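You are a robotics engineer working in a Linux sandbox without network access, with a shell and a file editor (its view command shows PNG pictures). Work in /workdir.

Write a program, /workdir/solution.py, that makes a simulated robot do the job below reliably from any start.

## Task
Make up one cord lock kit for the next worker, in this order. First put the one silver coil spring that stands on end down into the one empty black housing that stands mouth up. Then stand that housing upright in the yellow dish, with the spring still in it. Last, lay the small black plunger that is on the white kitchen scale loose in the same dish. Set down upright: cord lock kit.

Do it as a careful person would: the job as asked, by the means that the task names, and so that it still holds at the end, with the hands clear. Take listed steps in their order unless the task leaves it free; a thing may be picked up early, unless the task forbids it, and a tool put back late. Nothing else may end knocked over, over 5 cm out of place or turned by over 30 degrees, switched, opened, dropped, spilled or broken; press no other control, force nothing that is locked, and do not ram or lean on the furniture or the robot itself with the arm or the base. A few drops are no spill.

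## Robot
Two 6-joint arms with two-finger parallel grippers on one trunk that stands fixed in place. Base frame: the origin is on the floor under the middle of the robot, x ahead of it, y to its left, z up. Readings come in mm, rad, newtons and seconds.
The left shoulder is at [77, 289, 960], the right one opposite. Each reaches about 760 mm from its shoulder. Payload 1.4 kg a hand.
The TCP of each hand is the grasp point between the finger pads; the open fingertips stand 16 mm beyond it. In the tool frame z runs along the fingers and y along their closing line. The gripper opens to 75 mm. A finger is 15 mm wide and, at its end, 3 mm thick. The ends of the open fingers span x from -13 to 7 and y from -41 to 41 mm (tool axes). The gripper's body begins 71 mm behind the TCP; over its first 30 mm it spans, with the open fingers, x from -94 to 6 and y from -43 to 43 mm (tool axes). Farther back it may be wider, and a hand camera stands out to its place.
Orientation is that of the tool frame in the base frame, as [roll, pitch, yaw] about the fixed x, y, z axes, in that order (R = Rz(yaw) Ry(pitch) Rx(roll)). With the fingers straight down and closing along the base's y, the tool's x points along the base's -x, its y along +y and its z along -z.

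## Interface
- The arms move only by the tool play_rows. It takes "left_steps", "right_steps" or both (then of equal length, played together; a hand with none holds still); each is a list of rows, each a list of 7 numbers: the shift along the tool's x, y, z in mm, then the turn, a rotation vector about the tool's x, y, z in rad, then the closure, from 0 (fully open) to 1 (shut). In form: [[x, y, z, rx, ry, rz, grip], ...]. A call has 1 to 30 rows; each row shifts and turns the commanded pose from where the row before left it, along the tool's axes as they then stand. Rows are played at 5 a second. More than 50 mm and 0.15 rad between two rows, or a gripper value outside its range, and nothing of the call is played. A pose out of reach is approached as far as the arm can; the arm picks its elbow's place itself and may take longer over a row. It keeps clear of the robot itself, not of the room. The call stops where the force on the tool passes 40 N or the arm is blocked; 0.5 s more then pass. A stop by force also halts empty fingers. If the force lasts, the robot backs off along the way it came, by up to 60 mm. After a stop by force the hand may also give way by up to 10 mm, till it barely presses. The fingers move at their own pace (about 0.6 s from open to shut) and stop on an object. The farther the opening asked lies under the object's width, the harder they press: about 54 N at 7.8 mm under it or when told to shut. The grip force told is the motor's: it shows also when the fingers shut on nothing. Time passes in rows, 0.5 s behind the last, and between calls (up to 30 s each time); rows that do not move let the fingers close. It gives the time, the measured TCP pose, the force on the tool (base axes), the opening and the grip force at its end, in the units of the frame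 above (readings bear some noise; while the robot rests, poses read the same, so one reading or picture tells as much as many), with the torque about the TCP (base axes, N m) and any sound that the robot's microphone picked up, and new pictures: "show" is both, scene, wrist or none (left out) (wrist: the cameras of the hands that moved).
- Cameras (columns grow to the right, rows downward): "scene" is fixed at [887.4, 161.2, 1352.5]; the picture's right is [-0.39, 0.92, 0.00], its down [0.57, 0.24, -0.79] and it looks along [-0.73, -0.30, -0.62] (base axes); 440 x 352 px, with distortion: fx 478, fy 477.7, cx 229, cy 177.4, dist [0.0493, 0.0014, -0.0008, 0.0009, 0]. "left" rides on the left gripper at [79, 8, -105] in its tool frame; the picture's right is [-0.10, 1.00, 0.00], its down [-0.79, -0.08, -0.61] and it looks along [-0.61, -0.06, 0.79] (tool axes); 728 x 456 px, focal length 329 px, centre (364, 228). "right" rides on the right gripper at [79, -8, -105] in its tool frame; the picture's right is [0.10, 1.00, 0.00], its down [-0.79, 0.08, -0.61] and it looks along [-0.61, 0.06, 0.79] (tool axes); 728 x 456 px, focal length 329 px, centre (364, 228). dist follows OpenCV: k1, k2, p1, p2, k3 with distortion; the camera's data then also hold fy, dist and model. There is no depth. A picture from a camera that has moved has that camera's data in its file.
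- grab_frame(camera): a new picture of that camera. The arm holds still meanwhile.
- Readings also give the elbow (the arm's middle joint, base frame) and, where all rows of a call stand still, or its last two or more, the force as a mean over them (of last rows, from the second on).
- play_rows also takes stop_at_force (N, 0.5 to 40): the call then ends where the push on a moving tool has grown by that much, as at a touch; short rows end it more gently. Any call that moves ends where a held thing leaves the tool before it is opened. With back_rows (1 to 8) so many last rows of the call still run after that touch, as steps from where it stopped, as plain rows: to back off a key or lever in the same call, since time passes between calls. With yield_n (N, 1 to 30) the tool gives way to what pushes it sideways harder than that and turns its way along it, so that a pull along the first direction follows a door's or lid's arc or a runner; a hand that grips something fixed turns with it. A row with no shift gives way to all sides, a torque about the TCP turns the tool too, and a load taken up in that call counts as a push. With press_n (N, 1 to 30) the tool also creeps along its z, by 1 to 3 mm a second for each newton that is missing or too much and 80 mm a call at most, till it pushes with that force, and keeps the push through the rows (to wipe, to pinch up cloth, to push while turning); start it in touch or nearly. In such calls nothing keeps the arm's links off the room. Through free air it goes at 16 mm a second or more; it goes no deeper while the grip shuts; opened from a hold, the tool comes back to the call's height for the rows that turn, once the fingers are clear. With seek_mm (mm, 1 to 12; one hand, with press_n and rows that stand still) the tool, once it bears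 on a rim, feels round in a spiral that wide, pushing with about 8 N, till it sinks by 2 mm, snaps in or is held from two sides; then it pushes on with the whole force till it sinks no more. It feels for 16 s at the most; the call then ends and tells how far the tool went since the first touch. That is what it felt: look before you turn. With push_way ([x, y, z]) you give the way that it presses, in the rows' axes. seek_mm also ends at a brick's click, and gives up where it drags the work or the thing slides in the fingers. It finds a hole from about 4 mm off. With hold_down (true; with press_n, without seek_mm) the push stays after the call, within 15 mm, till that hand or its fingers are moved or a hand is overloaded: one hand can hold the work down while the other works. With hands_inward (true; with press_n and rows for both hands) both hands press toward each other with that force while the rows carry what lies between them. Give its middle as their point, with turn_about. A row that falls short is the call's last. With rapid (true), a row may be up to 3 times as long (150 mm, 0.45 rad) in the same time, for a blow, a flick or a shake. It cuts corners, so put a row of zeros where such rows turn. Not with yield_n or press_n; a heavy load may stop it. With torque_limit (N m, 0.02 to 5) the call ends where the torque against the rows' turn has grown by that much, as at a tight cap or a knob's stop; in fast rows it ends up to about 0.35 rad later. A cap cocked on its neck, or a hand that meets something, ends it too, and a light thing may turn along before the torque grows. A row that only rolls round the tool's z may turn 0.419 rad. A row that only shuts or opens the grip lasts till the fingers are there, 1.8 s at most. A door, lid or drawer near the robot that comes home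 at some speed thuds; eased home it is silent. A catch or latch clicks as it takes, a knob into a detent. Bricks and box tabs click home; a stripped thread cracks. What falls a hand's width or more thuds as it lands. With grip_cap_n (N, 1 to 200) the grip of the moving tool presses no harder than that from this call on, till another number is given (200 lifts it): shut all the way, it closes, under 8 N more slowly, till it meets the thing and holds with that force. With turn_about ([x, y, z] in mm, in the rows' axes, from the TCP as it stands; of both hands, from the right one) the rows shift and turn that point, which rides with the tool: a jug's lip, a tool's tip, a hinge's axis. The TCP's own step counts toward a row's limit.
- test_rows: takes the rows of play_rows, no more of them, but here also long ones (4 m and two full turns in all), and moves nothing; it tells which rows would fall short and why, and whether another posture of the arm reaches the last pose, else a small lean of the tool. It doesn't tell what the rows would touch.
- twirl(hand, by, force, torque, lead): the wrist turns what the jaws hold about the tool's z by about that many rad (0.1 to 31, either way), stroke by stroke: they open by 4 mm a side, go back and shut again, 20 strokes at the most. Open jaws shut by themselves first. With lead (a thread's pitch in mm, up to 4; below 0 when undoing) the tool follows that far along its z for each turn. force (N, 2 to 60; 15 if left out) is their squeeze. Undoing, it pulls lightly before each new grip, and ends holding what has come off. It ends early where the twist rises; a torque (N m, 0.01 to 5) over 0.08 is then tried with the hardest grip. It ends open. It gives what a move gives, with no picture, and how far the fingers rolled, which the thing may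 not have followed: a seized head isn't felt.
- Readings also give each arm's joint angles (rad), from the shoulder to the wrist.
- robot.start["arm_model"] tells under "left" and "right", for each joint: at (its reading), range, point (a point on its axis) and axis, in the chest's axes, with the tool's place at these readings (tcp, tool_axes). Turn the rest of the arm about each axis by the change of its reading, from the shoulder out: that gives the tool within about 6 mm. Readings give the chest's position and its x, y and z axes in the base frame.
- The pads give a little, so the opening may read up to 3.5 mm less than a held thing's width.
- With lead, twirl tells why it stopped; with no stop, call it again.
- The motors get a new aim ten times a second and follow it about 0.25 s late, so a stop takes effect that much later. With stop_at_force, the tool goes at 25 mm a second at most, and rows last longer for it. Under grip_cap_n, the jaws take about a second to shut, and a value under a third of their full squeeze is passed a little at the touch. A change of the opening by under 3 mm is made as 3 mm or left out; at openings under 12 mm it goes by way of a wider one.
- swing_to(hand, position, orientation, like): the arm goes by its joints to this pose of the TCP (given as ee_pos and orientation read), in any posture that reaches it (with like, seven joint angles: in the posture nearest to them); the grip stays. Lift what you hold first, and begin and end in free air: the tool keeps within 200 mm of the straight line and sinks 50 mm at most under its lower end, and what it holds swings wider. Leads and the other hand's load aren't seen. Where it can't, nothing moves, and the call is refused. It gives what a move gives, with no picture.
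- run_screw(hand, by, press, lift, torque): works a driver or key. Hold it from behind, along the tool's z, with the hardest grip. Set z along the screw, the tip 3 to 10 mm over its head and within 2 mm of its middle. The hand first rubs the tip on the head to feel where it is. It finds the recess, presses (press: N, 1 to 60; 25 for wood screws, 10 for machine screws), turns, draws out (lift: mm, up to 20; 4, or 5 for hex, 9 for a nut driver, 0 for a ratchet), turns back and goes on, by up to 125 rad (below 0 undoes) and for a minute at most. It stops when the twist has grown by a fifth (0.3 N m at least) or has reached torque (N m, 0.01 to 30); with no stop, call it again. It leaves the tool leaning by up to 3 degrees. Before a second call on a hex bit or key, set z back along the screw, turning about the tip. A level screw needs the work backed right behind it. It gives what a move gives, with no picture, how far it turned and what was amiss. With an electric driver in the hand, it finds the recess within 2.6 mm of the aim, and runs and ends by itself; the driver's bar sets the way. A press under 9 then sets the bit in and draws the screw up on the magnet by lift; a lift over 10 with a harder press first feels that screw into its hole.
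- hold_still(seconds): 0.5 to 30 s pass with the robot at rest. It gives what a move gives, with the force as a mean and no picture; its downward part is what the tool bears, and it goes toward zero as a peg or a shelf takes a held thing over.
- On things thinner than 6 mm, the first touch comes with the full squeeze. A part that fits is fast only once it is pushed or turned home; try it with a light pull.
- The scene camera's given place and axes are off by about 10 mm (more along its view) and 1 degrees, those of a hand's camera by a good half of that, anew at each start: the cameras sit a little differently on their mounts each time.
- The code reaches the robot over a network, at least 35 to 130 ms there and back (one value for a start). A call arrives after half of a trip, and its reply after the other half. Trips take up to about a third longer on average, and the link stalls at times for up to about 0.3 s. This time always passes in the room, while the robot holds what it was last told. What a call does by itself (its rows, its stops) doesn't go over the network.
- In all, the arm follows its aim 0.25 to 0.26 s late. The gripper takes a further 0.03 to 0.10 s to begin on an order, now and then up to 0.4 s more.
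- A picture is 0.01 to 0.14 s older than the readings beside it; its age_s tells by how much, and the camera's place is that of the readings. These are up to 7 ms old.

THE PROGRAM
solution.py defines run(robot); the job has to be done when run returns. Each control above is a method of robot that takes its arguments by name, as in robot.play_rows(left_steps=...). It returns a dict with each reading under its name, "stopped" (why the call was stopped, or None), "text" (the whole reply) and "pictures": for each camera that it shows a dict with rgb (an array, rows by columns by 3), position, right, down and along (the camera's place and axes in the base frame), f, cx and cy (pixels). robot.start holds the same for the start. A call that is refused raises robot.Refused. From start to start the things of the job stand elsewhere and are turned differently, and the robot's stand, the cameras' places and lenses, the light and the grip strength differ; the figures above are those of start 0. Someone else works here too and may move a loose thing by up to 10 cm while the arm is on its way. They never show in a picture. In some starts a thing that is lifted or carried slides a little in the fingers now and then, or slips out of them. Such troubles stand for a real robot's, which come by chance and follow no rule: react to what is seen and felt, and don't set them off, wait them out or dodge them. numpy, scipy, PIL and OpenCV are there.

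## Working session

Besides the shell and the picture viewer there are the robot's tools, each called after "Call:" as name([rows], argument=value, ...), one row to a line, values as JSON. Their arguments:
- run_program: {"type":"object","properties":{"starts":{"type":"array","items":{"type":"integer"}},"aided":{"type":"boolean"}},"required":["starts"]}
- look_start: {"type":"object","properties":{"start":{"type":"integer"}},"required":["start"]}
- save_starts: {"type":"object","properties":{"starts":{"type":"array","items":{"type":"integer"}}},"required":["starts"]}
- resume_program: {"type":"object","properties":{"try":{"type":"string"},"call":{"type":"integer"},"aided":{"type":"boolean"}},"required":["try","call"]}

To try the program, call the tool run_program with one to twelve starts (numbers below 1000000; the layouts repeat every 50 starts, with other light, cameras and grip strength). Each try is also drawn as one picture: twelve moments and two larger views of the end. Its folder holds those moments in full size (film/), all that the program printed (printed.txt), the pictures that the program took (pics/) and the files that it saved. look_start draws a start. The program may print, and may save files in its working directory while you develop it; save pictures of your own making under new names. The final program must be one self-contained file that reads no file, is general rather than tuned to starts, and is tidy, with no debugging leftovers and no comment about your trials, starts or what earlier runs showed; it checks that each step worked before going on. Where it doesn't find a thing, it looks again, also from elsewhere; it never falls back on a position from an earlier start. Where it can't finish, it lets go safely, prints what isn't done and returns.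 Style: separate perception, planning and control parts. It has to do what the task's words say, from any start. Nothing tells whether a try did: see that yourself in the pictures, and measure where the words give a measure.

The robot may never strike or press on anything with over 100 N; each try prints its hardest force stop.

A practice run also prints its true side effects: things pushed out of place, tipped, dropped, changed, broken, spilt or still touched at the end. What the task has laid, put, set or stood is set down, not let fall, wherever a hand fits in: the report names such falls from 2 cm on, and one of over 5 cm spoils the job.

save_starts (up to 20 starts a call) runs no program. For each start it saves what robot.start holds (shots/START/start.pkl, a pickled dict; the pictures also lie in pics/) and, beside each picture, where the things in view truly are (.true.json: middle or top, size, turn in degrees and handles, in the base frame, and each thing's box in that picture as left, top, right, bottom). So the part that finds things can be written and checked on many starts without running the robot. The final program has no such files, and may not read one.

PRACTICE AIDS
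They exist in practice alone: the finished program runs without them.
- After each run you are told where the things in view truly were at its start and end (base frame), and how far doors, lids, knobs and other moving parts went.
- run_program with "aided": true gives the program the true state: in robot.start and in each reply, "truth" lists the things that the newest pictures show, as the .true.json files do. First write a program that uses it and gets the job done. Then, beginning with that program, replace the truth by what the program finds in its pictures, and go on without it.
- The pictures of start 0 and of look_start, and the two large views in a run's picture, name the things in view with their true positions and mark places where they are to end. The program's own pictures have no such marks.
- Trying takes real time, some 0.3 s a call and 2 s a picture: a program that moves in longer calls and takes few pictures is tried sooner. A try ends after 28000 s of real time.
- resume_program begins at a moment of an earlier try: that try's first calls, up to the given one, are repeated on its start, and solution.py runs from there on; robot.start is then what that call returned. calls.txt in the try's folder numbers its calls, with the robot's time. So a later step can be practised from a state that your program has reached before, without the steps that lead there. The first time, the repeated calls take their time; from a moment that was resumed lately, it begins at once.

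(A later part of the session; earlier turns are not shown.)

View /workdir/m.png

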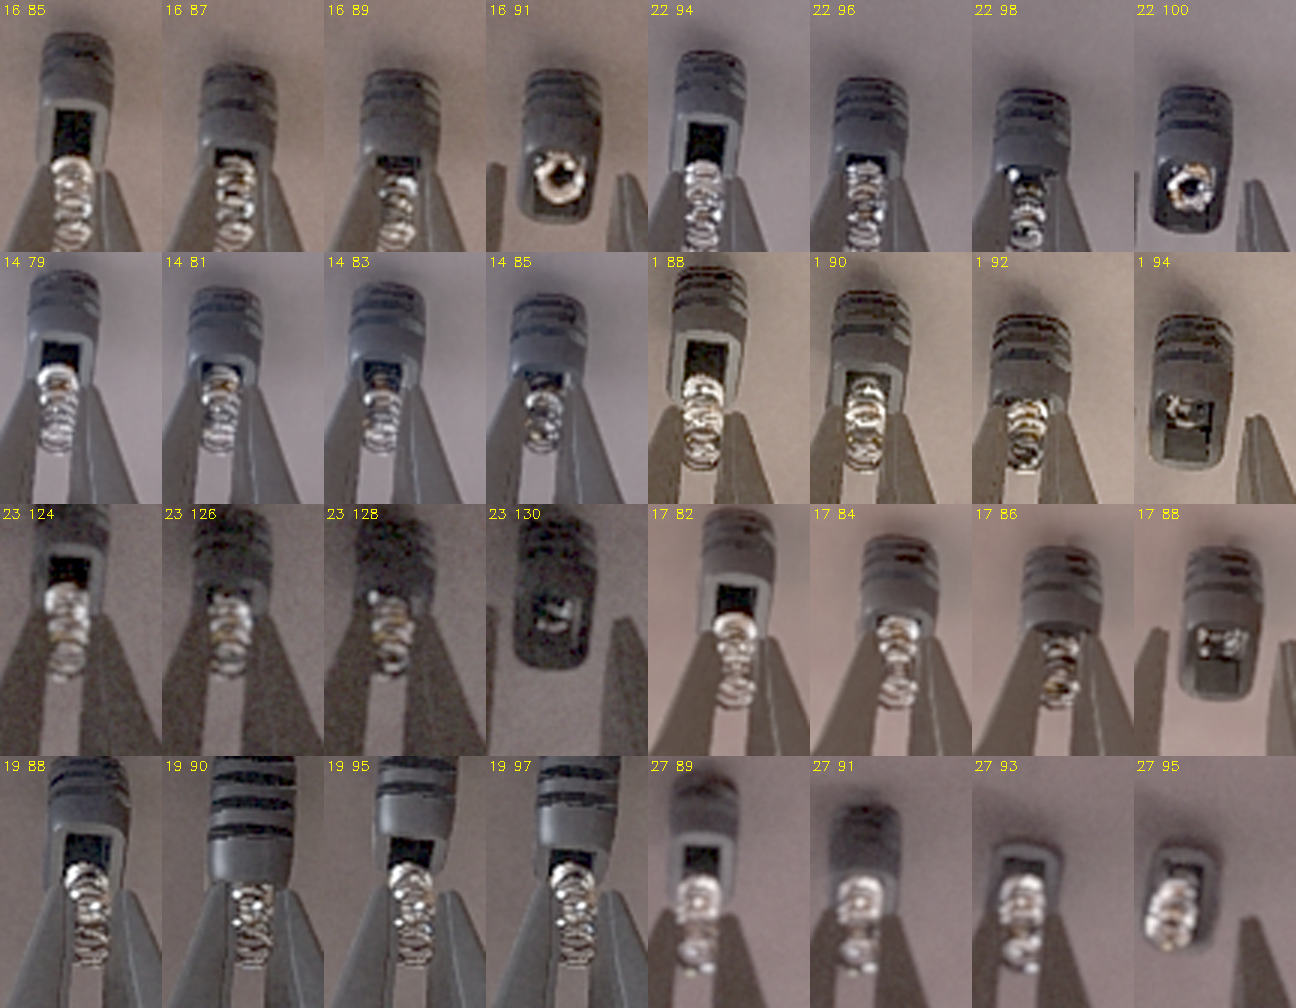

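```bash
cd /workdir && wc -l src/*.py && cat src/a_geom.py && cat src/c_world.py
```

```text
  108 src/a_geom.py
  263 src/b2_things.py
  321 src/b_see.py
  166 src/c_world.py
  227 src/d_plan.py
  162 src/e_arm.py
  503 src/f_job.py
 1750 total
import cv2
import numpy as np
from scipy.ndimage import map_coordinates
from scipy.spatial.transform import Rotation

UP = np.array([0.0, 0.0, 1.0])
HANDS = ("right", "left")


def unit(v):
    return v / np.linalg.norm(v, axis=-1, keepdims=True)


def turn(rotvec):
    return cv2.Rodrigues(np.asarray(rotvec, float))[0]


def rotvec(R):
    return Rotation.from_matrix(R).as_rotvec()


def wrap(angle, period=2 * np.pi):
    return (angle + period / 2) % period - period / 2


def heading(yaw):
    return np.array([np.cos(yaw), np.sin(yaw), 0.0])


def tool_axes(yaw, pitch=0.0):
    """Fingers down, leaning forward by pitch toward the heading yaw; they close level."""
    return turn(yaw * UP) @ turn([0, -pitch, 0]) @ np.diag([-1.0, 1.0, -1.0])


class Kinematics:
    """The six moving joints of one arm."""

    JOINTS = [0, 1, 3, 4, 5, 6]
    LINK_KG = (0.0, 1.4, 1.0, 0.45, 0.4, 0.7)

    def __init__(self, start, hand):
        model = start["arm_model"][hand]
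        self.at, self.range, self.point, axis = (
            np.array(model[key], float)[self.JOINTS] for key in ("at", "range", "point", "axis"))
        self.axis = unit(axis)
        self.tcp = np.array(model["tcp"], float)
        self.axes = Rotation.from_matrix(np.array(model["tool_axes"]).T).as_matrix()
        self.chest = np.array(start["chest position"], float)
        self.shoulder = self.chest + self.point[0]

    def chain(self, q):
        """The tool's pose, and each joint's axis and place."""
        R, t, axes, points = np.eye(3), self.chest, [], []
        for axis, point, change in zip(self.axis, self.point, q - self.at):
            axes.append(R @ axis)
            points.append(R @ point + t)
            R = R @ turn(axis * change)
            t = points[-1] - R @ point
        return R @ self.tcp + t, R @ self.axes, np.array(axes), np.array(points)

    def forward(self, q):
        return self.chain(q)[:2]

    def jacobian(self, q):
        p, _, axes, points = self.chain(q)
        return np.vstack([np.cross(axes, p - points).T, axes.T])

    def gravity(self, q):
        """Rough torque of the arm's own weight at each joint, in N m."""
        p, _, axes, points = self.chain(q)
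        middles = (points + np.vstack([points[1:], p])) / 2
        weights = -9.81e-3 * np.array(self.LINK_KG)[:, None] * UP
        return np.array([axes[j] @ np.cross(middles[j:] - points[j], weights[j:]).sum(0)
                         for j in range(6)])

    def inverse(self, p, R, q, margin=0.0, bend=0.0):
        """Joints nearest to the pose within the limits, and by how many mm they miss it."""
        low, high = self.range[:, 0] + margin, self.range[:, 1] - margin
        low[2] = STRAIGHT_ELBOW + bend
        weight = np.array([1, 1, 1, 150, 150, 150.0])
        q = np.clip(q, low, high)
        for _ in range(60):
            here, axes = self.forward(q)
            miss = np.r_[p - here, rotvec(R @ axes.T)] * weight
            J = self.jacobian(q) * weight[:, None]
            push = J.T @ miss
            J[:, ((q <= low) & (push < 0)) | ((q >= high) & (push > 0))] = 0
            step = np.linalg.solve(J.T @ J + 4 * np.eye(6), J.T @ miss)
            if np.abs(step).max() < 1e-6:
                break
            q = np.clip(q + step * min(1, 0.3 / np.abs(step).max()), low, high)
        return q, np.linalg.norm(miss)

    def bearing(self, p):
        """The heading from the shoulder to a point."""
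        return np.arctan2(p[1] - self.shoulder[1], p[0] - self.shoulder[0])

    def distance(self, p):
        return np.hypot(p[0] - self.shoulder[0], p[1] - self.shoulder[1])

    def posture(self, p, R, margin=0.1, bend=0.35):
        """Joints for the pose with room to spare, or None."""
        first = self.at[0] + self.axis[0, 2] * wrap(self.bearing(p) - self.bearing(self.chest + self.point[2]))
        q, miss = self.inverse(p, R, np.array([first, 0.6, 1.4, 0.8, 1.57, 0.0]), margin, bend)
        return q if miss < 0.2 else None


STRAIGHT_ELBOW = 0.24


# ---------------------------------------------------------------- perception: calibration

class Thing:
    """A thing for as long as it stays in one place; level is its foot's height over the table."""

    def __init__(self, name, place, yaw, level):
        self.name, self.pose, self.level = name, np.array([place[0], place[1], yaw]), level
        self.seen = 0


class World:
    """Fits the arms' errors and the things' places to all pictures together.

    An arm's errors are its joints' offsets, their sag under load, the shift and turn of the
    camera on its mount and how far bright things bleed in its pictures. Each picture also
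    has the play that the joints had at that moment.
    """

    OFFSET, SAG, SHIFT, SPIN, BLEED = slice(0, 6), slice(6, 12), slice(12, 15), slice(15, 18), 18
    ARM_SPREAD = np.r_[[0.03] * 6, [1e-6, 0.002, 0.004, 0.02, 0.02, 1e-6], [5.0] * 3, [0.008] * 3, 0.5]
    PLAY_SPREAD = np.array([0.0025, 0.001, 0.001, 0.0015, 0.002, 0.002])
    TABLE, TABLE_SPREAD = 750.0, 3.0
    PIXEL_SPREAD = {"scale": 0.25, "dish": 1.0, "spring": 0.35, "housing": 0.2, "plunger": 0.5}

    def __init__(self, start):
        self.kinematics = {hand: Kinematics(start, hand) for hand in HANDS}
        self.errors = {hand: np.zeros(19) for hand in HANDS}
        self.mounts = {}
        for hand, kinematics in self.kinematics.items():
            p, R = kinematics.forward(kinematics.at)
            camera = View(start["pictures"][hand]).camera
            self.mounts[hand] = R.T @ (camera.p - p), R.T @ camera.R
        self.table = self.TABLE
        self.views, self.things = [], {}

    def view(self, hand, reply, play=0.0):
        """The view that a reply holds, placed by the calibration so far."""
        view, kinematics = HandView(reply["pictures"][hand], hand, reply[hand + "_width"]), self.kinematics[hand]
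        R = view.camera.R @ self.mounts[hand][1].T
        read = np.array(reply[hand + "_joint angles"])[Kinematics.JOINTS]
        view.joints = kinematics.inverse(view.camera.p - R @ self.mounts[hand][0], R, read, -0.1, -0.1)[0]
        view.torque, view.play = kinematics.gravity(view.joints), np.zeros(6) + play
        self.place_view(view)
        view.mask_gripper(5 if any(v.finger_edges for v in self.views if v.hand == hand) else 20)
        return view

    def joint_errors(self, hand, torque):
        return self.errors[hand][self.OFFSET] + self.errors[hand][self.SAG] * torque

    def place_view(self, view):
        errors, (shift, axes) = self.errors[view.hand], self.mounts[view.hand]
        q = view.joints + self.joint_errors(view.hand, view.torque) + view.play
        p, R, joint_axes, joint_points = self.kinematics[view.hand].chain(q)
        shift, axes = shift + errors[self.SHIFT], turn(errors[self.SPIN]) @ axes
        view.tool = p, R
        view.tool_camera = Camera(shift, axes, view.f, view.centre)
        view.camera = Camera(p + R @ shift, R @ axes, view.f, view.centre)
        return joint_axes, joint_points

    def place(self, thing):
        return np.r_[thing.pose[:2], self.table + thing.level]

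    def support(self, place):
        """The name of what a small thing at a place rests on, and that one's height over the table."""
        dish, scale = self.things.get("dish"), self.things.get("scale")
        if dish and np.linalg.norm(place[:2] - dish.pose[:2]) < DISH_RADIUS - 12:
            return "dish", DISH_FLOOR
        if scale and (np.abs((place[:2] - scale.pose[:2]) @ turn(scale.pose[2] * UP)[:2, :2]) < np.array(SCALE_SIZE) / 2).all():
            return "scale", SCALE_TOP
        return "table", 0.0

    def dark_things(self):
        """Places of what could be taken for the plunger: the housing, and the key in any corner of the scale."""
        scale = self.things["scale"]
        places = list(self.place(scale) + plate(*2 * np.array(SCALE_KEY), SCALE_TOP)[::6] @ turn(scale.pose[2] * UP).T)
        if "housing" in self.things:
            places += [self.place(self.things["housing"]) + z * UP for z in (4, 12, 20)]
        return places

    def expect(self, name, place, yaw=0.0):
        """Take a thing to be at a place where it has not been seen yet."""
        self.things[name] = Thing(name, place, yaw, 0.0 if name in ("scale", "dish") else self.support(place)[1])

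    def note(self, view, name, edges, tolerance):
        """Take in a sighting. One farther than tolerance from the last place starts a new place."""
        thing = self.things.get(name)
        if (thing is None or not thing.seen or np.linalg.norm(edges.place[:2] - thing.pose[:2]) > tolerance
                or name not in ("spring", "dish") and abs(wrap(edges.yaw - thing.pose[2], np.pi)) > 0.25):
            self.expect(name, edges.place, edges.yaw)
            thing = self.things[name]
        if name in ("spring", "dish"):
            edges.points = edges.points @ turn(edges.yaw * UP).T
            thing.pose[2] = 0.0
        elif abs(wrap(edges.yaw - thing.pose[2])) > np.pi / 2:
            edges.points = edges.points * [-1, -1, 1]
        thing.seen += 1
        view.sightings.append((thing, edges))

    def equations(self, view, columns, size):
        """The view's weighted pixel errors, and their slopes by the unknowns and by its play."""
        joint_axes, joint_points = self.place_view(view)
        arm, bleed = columns[view.hand], self.errors[view.hand][self.BLEED]
        errors, slopes = [], []
        for thing, edges in [(None, edges) for edges in view.finger_edges] + view.sightings:
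            J = np.zeros((len(edges.points), size + 6))
            own = J[:, arm:arm + 19]
            if thing is None:
                camera, R, X, spread = view.tool_camera, np.eye(3), edges.points, 0.15
            else:
                camera, R, spread = view.camera, view.tool[1], self.PIXEL_SPREAD[thing.name] * edges.roughness
                arms = edges.points @ turn(thing.pose[2] * UP).T
                X = self.place(thing) + arms
            error = ((camera.project(X) - edges.seen) * edges.normals).sum(1)
            slope = camera.slope(X, edges.normals)
            own[:, self.SHIFT] = -slope @ R
            own[:, self.SPIN] = -np.cross(X - camera.p, slope) @ R
            if thing is not None:
                by_joint = -np.einsum("njk,nk->nj", np.cross(joint_axes, X[:, None] - joint_points), slope)
                own[:, self.OFFSET], own[:, self.SAG], J[:, size:] = by_joint, by_joint * view.torque, by_joint
                J[:, 0] = slope[:, 2]
                J[:, columns[thing]:columns[thing] + 2] = slope[:, :2]
                if thing.name not in ("spring", "dish"):
                    J[:, columns[thing] + 2] = np.cross(arms, slope)[:, 2]
            if thing is None or thing.name == "scale":
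                own[:, self.BLEED] = -1 if thing is None else 1
                error = error + bleed * own[:, self.BLEED]
            elif thing.name != "dish":
                error, J = error - error.mean(), J - J.mean(0)
            weight = 1 / (spread * np.sqrt(len(error) / 4)) / np.sqrt(1 + np.mean(error ** 2) / (4 * spread + 1) ** 2)
            errors.append(error * weight)
            slopes.append(J * weight)
        return np.concatenate(errors), np.vstack(slopes)

    def adjust(self, view, rounds=3):
        """Add a view and fit everything anew."""
        if view.sightings or view.finger_edges:
            self.views.append(view)
        for earlier in self.views[:-1]:
            earlier.rgb = earlier.grey = earlier.clear = None
        things = list({thing: None for v in self.views for thing, _ in v.sightings})
        columns = {hand: 1 + 19 * k for k, hand in enumerate(HANDS)}
        columns.update({thing: 39 + 3 * k for k, thing in enumerate(things)})
        size = 39 + 3 * len(things)
        firmness = 1 / np.r_[self.TABLE_SPREAD, self.ARM_SPREAD, self.ARM_SPREAD, [1e3, 1e3, 3] * len(things)] ** 2
        for _ in range(rounds):
            now = np.r_[self.table - self.TABLE, *self.errors.values(), np.zeros(size - 39)]
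            H, g, plays = np.diag(firmness), firmness * now, []
            for v in self.views:
                error, J = self.equations(v, columns, size)
                shared, own = J[:, :size], J[:, size:]
                inverse = np.linalg.inv(own.T @ own + np.diag(self.PLAY_SPREAD ** -2))
                link, pull = shared.T @ own, own.T @ error + v.play / self.PLAY_SPREAD ** 2
                H += shared.T @ shared - link @ inverse @ link.T
                g += shared.T @ error - link @ inverse @ pull
                plays.append((inverse, link, pull))
            step = -np.linalg.solve(H, g)
            self.table += step[0]
            for hand in HANDS:
                self.errors[hand] += step[columns[hand]:columns[hand] + 19]
            for thing in things:
                thing.pose += step[columns[thing]:columns[thing] + 3]
            for v, (inverse, link, pull) in zip(self.views, plays):
                v.play -= inverse @ (pull + link.T @ step)
        self.place_view(view)
```

```bash
cd /workdir && cat src/d_plan.py && cat src/e_arm.py
```

```text
# ---------------------------------------------------------------- planning

class Trouble(Exception):
    """A step that could not be done."""


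CAMERA = np.array([79.0, 0.0, -105.0])
CARRY_HEIGHT, OVER_RIM, OVER_ALL = 45.0, 54.0, 215.0
UPRIGHT_REACH, LONGEST_PULL = 450.0, 41.0
PITCHES = np.radians(np.arange(0, 49, 3))
WIDTHS = {"spring": 5.0, "housing": 11.0, "plunger": 10.0}
SPRING_WAYS = [(swing, 18.0) for swing in np.radians([0, 25, -25, 50, -50, 75, -75, 100, -100])]
HOUSING_WAYS = [(0.0, 25.0)]
PLUNGER_WAYS = [(0.0, 23.0)], [(0.96, 31.0), (-0.96, 31.0), (np.pi / 2, 33.0)]


def box(x, y, z):
    return np.array(np.meshgrid(x, y, z)).reshape(3, -1).T


def hand_points(opening):
    """Points on the fingers, the gripper's body and the camera, in the tool frame."""
    depths = np.array([16, 11, 6, 1, -4, -12, -20, -32, -45, -68])
    thick = np.interp(-depths, [-16, 4, 45, 68], [3, 6.5, 27, 31])
    back = np.interp(-depths, [-16, 4, 68], [-5, -23, -70])
    one = np.vstack([np.c_[6 + (back - 6) * k, thick * j, depths] for k, j in ((0, 0), (0, 1), (0.5, 0.8), (1, 0), (1, 0.5))])
    return np.vstack([finger(one, -1, opening), finger(one, 1, opening),
                      box([6, -44, -94], [-43, 0, 43], [-71, -101]), CAMERA + box([-12, 12], [-22, 0, 22], [-14, 8])])


def clearance(world, points, names):
    """How near the points come to these things, in mm."""
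    nearest = 100.0
    for thing in (world.things[name] for name in names if name in world.things):
        x, y, z = ((points - world.place(thing)) @ turn(thing.pose[2] * UP)).T
        if thing.name == "dish":
            radius = np.hypot(x, y)
            inner = ((z - DISH_FLOOR) * 23 - (radius - 32) * 30) / np.hypot(23, 30)
            gap = np.where((radius < 55) & (z < DISH_RIM), inner,
                           np.hypot(np.maximum(np.abs(radius - 57.5) - 2.5, 0), np.maximum(z - DISH_RIM, 0)))
        else:
            half, top = {"scale": (np.array(SCALE_SIZE) / 2, SCALE_TOP), "spring": ((3, 3), SPRING_LENGTH),
                         "housing": ((9.5, 6), HOUSING_TOP), "plunger": ((10, 6), PLUNGER_HEIGHT)}[thing.name]
            gap = np.linalg.norm(np.maximum([np.abs(x) - half[0], np.abs(y) - half[1], z - top], 0), axis=0)
        nearest = min(nearest, gap.min())
    return nearest


class Grasp:
    """A hand's hold on a thing: a point of the tool lies at some height over the thing's foot."""

    def __init__(self, hand, name, yaw, pitch, opening):
        self.hand, self.name, self.yaw, self.pitch, self.opening = hand, name, yaw, pitch, opening
        lean = np.sin(pitch)
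        self.point, self.height = {
            "spring": (np.array([0.5 + 5 * lean, 0.0, TIP]), 10.5 + (5.5 - 5 * lean) * lean),
            "housing": (np.array([0.0, 0.0, 9.0]), 16.0),
            "plunger": (np.array([0.5 + 4 * lean, 0.0, 13.5]), 0.6 + 2.5 * np.cos(pitch) + (5.5 - 4 * lean) * lean),
        }[name]

    def pose(self, foot, yaw=None):
        R = tool_axes(self.yaw if yaw is None else yaw, self.pitch)
        return foot + self.height * UP - R @ self.point, R

    def room(self, world, foot, yaw=None, names=None, opening=None):
        """The hand's clearance from the other things with the held one's foot at a place."""
        p, R = self.pose(foot, yaw)
        names = names or set(world.things) - {self.name, world.support(foot)[0]}
        return clearance(world, p + hand_points(opening or self.opening) @ R.T, names)

    def reaches(self, world, foot, yaw=None):
        p, R = self.pose(foot, yaw)
        lift = max(world.table + CARRY_HEIGHT + 5 - foot[2], 30)
        bend = np.interp(self.pitch, PITCHES[[-5, -1]], [0.6, 0.35])
        return all(world.kinematics[self.hand].posture(p + z * UP, R, bend=bend) is not None for z in (0.0, lift))


def facing(yaw, bearing):
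    """The two headings along an axis, the one nearer to the bearing first."""
    near = bearing + wrap(yaw - bearing, np.pi)
    return near, near - np.sign(near - bearing) * np.pi


def nearest_hands(world, *places):
    return sorted(HANDS, key=lambda hand: max(world.kinematics[hand].distance(p) for p in places))


def look_pose(world, hand, target, distance, swing=0.0, pitch=0.0, roll=0.0, lead=0.0, least_height=50.0):
    """A pose from which the camera sees target about that far beyond the fingertips.

    With lead (rad) the target shows that far clear of the fingers.
    """
    kinematics = world.kinematics[hand]
    camera = world.mounts[hand][0] + world.errors[hand][World.SHIFT]
    sight = turn([0, lead, 0]) @ unit(np.array([6.0, 0, TIP]) - camera)
    for more in np.radians(np.arange(0, 61, 4)):
        for farther in (0, 40, 80):
            for yaw in kinematics.bearing(target) + swing * np.array([1, 0.5]):
                R = tool_axes(yaw, pitch + more) @ turn([roll, 0, 0])
                p = target - R @ (camera + sight * (141 + distance + farther))
                low = (p + hand_points(75) @ R.T)[:, 2].min()
                if pitch + more < 0.8 and low > world.table + least_height and kinematics.posture(p, R) is not None:
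                    return p, R
    return None


def holds(world, hands, name, ways, least_room=3.0):
    """The holds on a thing that are in reach and clear of the others, the steepest first.

    Each way is a turn from the thing's own axis and the opening that it needs.
    """
    thing = world.things[name]
    foot = world.place(thing)
    for pitch in PITCHES:
        for hand in hands:
            bearing = world.kinematics[hand].bearing(foot)
            for swing, opening in ways:
                for yaw in [bearing + swing] if name == "spring" else facing(thing.pose[2] + swing, bearing):
                    grasp = Grasp(hand, name, yaw, pitch, opening)
                    room = min(grasp.room(world, foot, opening=width) for width in (opening, WIDTHS[name]))
                    if abs(yaw - bearing) < 1.9 and room > least_room and grasp.reaches(world, foot):
                        yield grasp


def off_line(world, hand):
    """By how much the housing's long side is turned from the line to that hand's shoulder."""
    housing = world.things["housing"]
    return wrap(housing.pose[2] - world.kinematics[hand].bearing(housing.pose), np.pi)


def work_spots(world, hand):
    """Places round the housing, nearest first, where that hand has room to work with its fingers straight down."""
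    spots = world.place(world.things["housing"]) + np.vstack([ring(radius, 0, 24) for radius in range(30, 181, 15)])
    return [spot for spot in spots if spot[0] > 300 and 300 < world.kinematics[hand].distance(spot) < UPRIGHT_REACH - 20
            and clearance(world, spot[None], ["spring", "scale", "dish"]) > 45]


def plan_turn(world, hand, spot):
    """A hold with which the housing can be stood on a spot in line with that hand's arm, and the heading there."""
    for holder in sorted(HANDS, key=lambda other: other != hand):
        for grasp in holds(world, [holder], "housing", HOUSING_WAYS):
            yaw = facing(world.kinematics[hand].bearing(spot), world.kinematics[holder].bearing(spot))[0]
            if all(grasp.room(world, spot, y) > 2 and grasp.reaches(world, spot, y) for y in np.linspace(yaw, grasp.yaw, 4)):
                return grasp, yaw
    return None


def plan_spring(world, hand):
    """A hold on the spring that also reaches the housing's mouth."""
    mouth = world.place(world.things["housing"]) + HOUSING_TOP * UP
    for least_room in (6.0, 1.5):
        for grasp in holds(world, [hand], "spring", SPRING_WAYS, least_room):
            if grasp.reaches(world, mouth - 10 * UP, world.kinematics[hand].bearing(mouth)):
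                return grasp
    return None


def dish_floor(world):
    return world.place(world.things["dish"]) + DISH_FLOOR * UP


def housing_spot(world, grasp):
    """Where in the dish the housing is stood, to one side, and the hand's heading there."""
    bearing = world.kinematics[grasp.hand].bearing(dish_floor(world))
    return dish_floor(world) + turn(bearing * UP) @ [-4 - 14 * np.sin(grasp.pitch), -14.0, 0], bearing


def serves_dish(world, hand, pitch):
    grasp = Grasp(hand, "housing", 0.0, pitch, 0.0)
    return grasp.reaches(world, *housing_spot(world, grasp))


def plan_housing(world, hands):
    """A hold on the housing with which it can be stood in the dish."""
    return next((grasp for grasp in holds(world, hands, "housing", HOUSING_WAYS)
                 if grasp.reaches(world, *housing_spot(world, grasp))), None)


def plunger_spot(world, grasp):
    """The place in the dish and the heading at which a held plunger is laid farthest from all, or None."""
    floor = dish_floor(world)
    bearing, options = world.kinematics[grasp.hand].bearing(floor), []
    if not grasp.reaches(world, floor - 22 * heading(bearing), bearing):
        return None
    opening = grasp.opening - 6
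    for lift in (1.0, 8.0):
        for spot in floor + np.vstack([ring(radius, lift, count) for radius, count in ((22, 24), (18, 16), (14, 8))]):
            for yaw in bearing + np.radians([0, 20, -20]):
                room = min(grasp.room(world, spot, yaw, ["housing"], opening) - 3,
                           grasp.room(world, spot + 3 * UP, yaw, ["dish", "scale"], opening) + 2,
                           clearance(world, spot + ring(10.0, 3, 12), ["housing"]) - 3)
                options.append((room - abs(yaw - bearing), spot, yaw))
        for room, spot, yaw in sorted(options, key=lambda option: -option[0]):
            if room > 2 and grasp.reaches(world, spot, yaw):
                return spot, yaw
    return None


def plan_plunger(world):
    """A hold on the plunger with which it can be laid in the dish: across its width where that can be."""
    hands = nearest_hands(world, dish_floor(world))
    return next((grasp for ways in PLUNGER_WAYS for grasp in holds(world, hands, "plunger", ways)
                 if plunger_spot(world, grasp)), None)


def plan_pull(world, longest):
    """A hand, its pose astride the dish's near rim, and a short pull that brings the dish nearer."""
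    dish = world.place(world.things["dish"])
    body = dish + np.vstack([SHAPES["dish"], ring(54.0, SCALE_TOP)])
    others, options = set(world.things) - {"dish"}, []
    for hand in HANDS:
        kinematics = world.kinematics[hand]
        bearing = kinematics.bearing(dish)
        toward_scale = np.sign(np.cross(heading(bearing), world.place(world.things["scale"]) - dish)[2])
        for pitch in PITCHES:
            R = tool_axes(bearing, pitch) @ turn([0, 0, -toward_scale * np.pi / 2])
            p = dish + DISH_RIM * UP - (DISH_RADIUS - 2) * heading(bearing) - 6 * R[:, 2]
            if kinematics.posture(p, R) is None or clearance(world, p + hand_points(30) @ R.T, others) < 4:
                continue
            for way in bearing + np.radians(np.arange(120, 241, 15)):
                for length in longest * np.array([1, 0.75, 0.5]):
                    if min(clearance(world, body + k * length * heading(way), others) for k in (0.5, 1)) > 5:
                        options.append((kinematics.distance(dish + length * heading(way)), hand, p, R, length * heading(way)))
            break
    return min(options, key=lambda option: option[0])[1:] if options else None


# ---------------------------------------------------------------- control: one arm

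EMPTY = 3.0


class Arm:
    """Moves a hand to true poses, making up for the calibrated errors and the joints' friction."""

    FRICTION = np.array([0.003, 0.012, 0.007, 0.005, 0.005, 0.005])
    FINEST = np.array([0.0015, 0.0008, 0.001, 0.002, 0.004, 0.004])
    SHAKE = np.outer(np.linspace(1.5, 0.3, 24) * np.cos(np.arange(24) * 2 * np.pi / 3),
                     [0.005, 0.016, -0.016, 0.013, 0.007, 0.007])
    ALL, IN_PLANE, LAST = np.array([[1, 1, 1, 1, 1, 1], [0, 1, 1, 1, 0, 0], [0, 0, 0, 0, 0, 1]], bool)

    def __init__(self, robot, hand, world):
        self.robot, self.hand, self.world = robot, hand, world
        self.kinematics = world.kinematics[hand]
        self.bias, self.play, self.droop = np.zeros((3, 6))
        self.read(robot.start)
        self.start_afresh()
        self.closure, self.held = 0.0, None

    def start_afresh(self):
        """Take the arm to be commanded to where it is."""
        self.aim, self.way, self.settled = self.joints.copy(), np.zeros(6), np.zeros(6)
        self.command = self.kinematics.forward(self.aim)

    def read(self, reply):
        self.reply, self.opening = reply, reply[self.hand + "_width"]
        R = Rotation.from_euler("xyz", reply[self.hand + "_orientation"]).as_matrix()
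        near = np.array(reply[self.hand + "_joint angles"])[Kinematics.JOINTS]
        p = np.array(reply[self.hand + "_ee_pos"], float)
        self.joints = self.kinematics.inverse(p, R, near, -0.1, -0.1)[0] + self.bias

    def error(self, joints):
        return self.world.joint_errors(self.hand, self.kinematics.gravity(joints)) + self.play

    def pose(self):
        return self.kinematics.forward(self.joints + self.error(self.joints))

    def foot(self):
        """Where the held thing's foot is."""
        p, R = self.pose()
        return p + R @ self.held.foot

    def look(self):
        self.reply = {**self.reply, **self.robot.grab_frame(camera=self.hand)}
        view = self.world.view(self.hand, self.reply, self.play)
        self.bias = self.bias + 0.5 * (view.joints - self.joints)
        self.joints, self.play = view.joints, view.play
        return view

    def move(self, p, R, pace=35.0, settle=False, joints=ALL, tolerance=5.0):
        """Go straight to a pose with these joints, by pace mm a row; with settle, precisely."""
        start, axes = self.pose()
        spin = rotvec(axes.T @ R)
        count = int(np.ceil(max(np.linalg.norm(p - start) / pace, np.linalg.norm(spin) / 0.11, 1)))
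        if np.linalg.norm(p - start) > 60:
            self.play = np.zeros(6)
        q, path = self.joints, []
        for share in np.arange(1, count + 1) / count:
            true, miss = self.kinematics.inverse(start + share * (p - start), axes @ turn(share * spin),
                                                 q + self.error(q), 0.08, 0.2)
            q = true - self.error(true)
            path.append(q)
        if miss > tolerance:
            raise Trouble(f"the {self.hand} hand can't reach {np.round(p)}")
        (self.settle if settle else self.follow)(path, joints)
        dbg("  mv", self.hand[0], len(path), settle, "lag", (self.aim - self.joints) * 1e3, "miss", (self.pose()[0] - p) @ turn(self.kinematics.bearing(p) * UP))  #DBG

    def shift(self, by, pace=35.0, **options):
        p, R = self.pose()
        self.move(p + by, R, pace, **options)

    def carry(self, place, R, pace, settle=False):
        """Take the held thing's foot to a place."""
        self.move(place - R @ self.held.foot, R, pace, settle)

    def sidestep(self, by):
        """Move the fingertips along their closing line with the last joint alone, which is the finest."""
        lever = self.kinematics.jacobian(self.joints)[:3, 5] @ self.kinematics.forward(self.joints)[1][:, 1]
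        self.settle([self.joints + self.LAST * by / lever], self.LAST)

    def follow(self, path, joints):
        """Play a path of joint readings. Each joint's aim leads it by its friction."""
        before, way, last, aims = self.joints, self.way, self.joints, []
        short = np.abs(path[-1] - before).max() < 0.2
        for q in path:
            moves = np.abs(q - last) > self.FINEST
            way, last = np.where(moves, np.sign(q - last), way), np.where(moves, q, last)
            aims.append(last + np.where(short & (way == self.way), self.aim - before, self.droop + way * self.FRICTION))
        self.send(np.where(joints, aims, self.aim))
        self.way = np.where(joints, way, self.way)

    def settle(self, path, joints):
        """Play a path with a dying tremor, which leaves the joints in the middle of their friction's dead band."""
        aims = np.vstack([path, path[-1] + self.SHAKE, path[-1]]) + self.droop
        self.send(np.where(joints, aims, self.aim))
        self.way, self.settled = np.where(joints, 0.0, self.way), self.settled + joints
        self.droop = self.droop + joints * (self.aim - self.joints - self.droop) / np.minimum(self.settled + 0.5, 5)

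    def send(self, aims, **options):
        rows = []
        for aim in aims:
            shift, spin = self.step_to(aim)
            parts = 1 + int(max(np.linalg.norm(shift) / 46, np.linalg.norm(spin) / 0.14))
            rows += [self.row_to(q) for q in np.linspace(self.aim, aim, parts + 1)[1:]]
            self.aim = aim
        rows.append([0.0] * 6 + [self.closure])
        for first in range(0, len(rows), 30):
            self.read(self.robot.play_rows(**{self.hand + "_steps": rows[first:first + 30]}, **options))
            if self.reply["stopped"] or "out of reach" in self.reply["text"]:
                self.start_afresh()
                raise Trouble(f"the {self.hand} arm was stopped: {self.reply['stopped'] or 'out of reach'}")
        if self.held and self.opening < EMPTY:
            raise Trouble(f"the {self.held.name} is not in the hand")

    def step_to(self, q):
        (p, R), (to, axes) = self.command, self.kinematics.forward(q)
        return R.T @ (to - p), rotvec(R.T @ axes)

    def row_to(self, q):
        """The next row, in round figures that the robot follows exactly."""
        (p, R), (shift, spin) = self.command, self.step_to(q)
        shift, spin = np.round(shift, 1), np.radians(np.round(np.degrees(spin), 2))
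        self.command = p + R @ shift, R @ turn(spin)
        return [*map(float, shift), *map(float, spin), self.closure]

    def spread(self, opening):
        """Set empty fingers to an opening with the next move."""
        if not self.held:
            self.closure = 1 - opening / 75

    def open(self, opening):
        self.held = None
        self.spread(opening)
        self.send([self.aim])

    def grip(self, force):
        self.closure = 1.0
        self.send([self.aim] * 2, grip_cap_n=force)

    def rise(self, height):
        """Go straight up till the fingertips are that high over the table."""
        p, R = self.pose()
        missing = self.world.table + height - (p + TIP * R[:, 2])[2]
        if missing > 6:
            self.shift(missing * UP, 20, tolerance=np.inf)

    def travel(self, p, R, height=58.0):
        """Go to a pose, passing at least that high over the table."""
        self.rise(height)
        lack = self.world.table + height - (p + TIP * R[:, 2])[2]
        if lack > 6:
            self.move(p + lack * UP, R, tolerance=np.inf)
        self.move(p, R)

    def park(self):
        side = np.sign(self.kinematics.shoulder[1])
        self.travel(np.r_[self.kinematics.shoulder[:2] + [220, side * 90], self.world.table + 240], tool_axes(side * 0.3), 100)
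```

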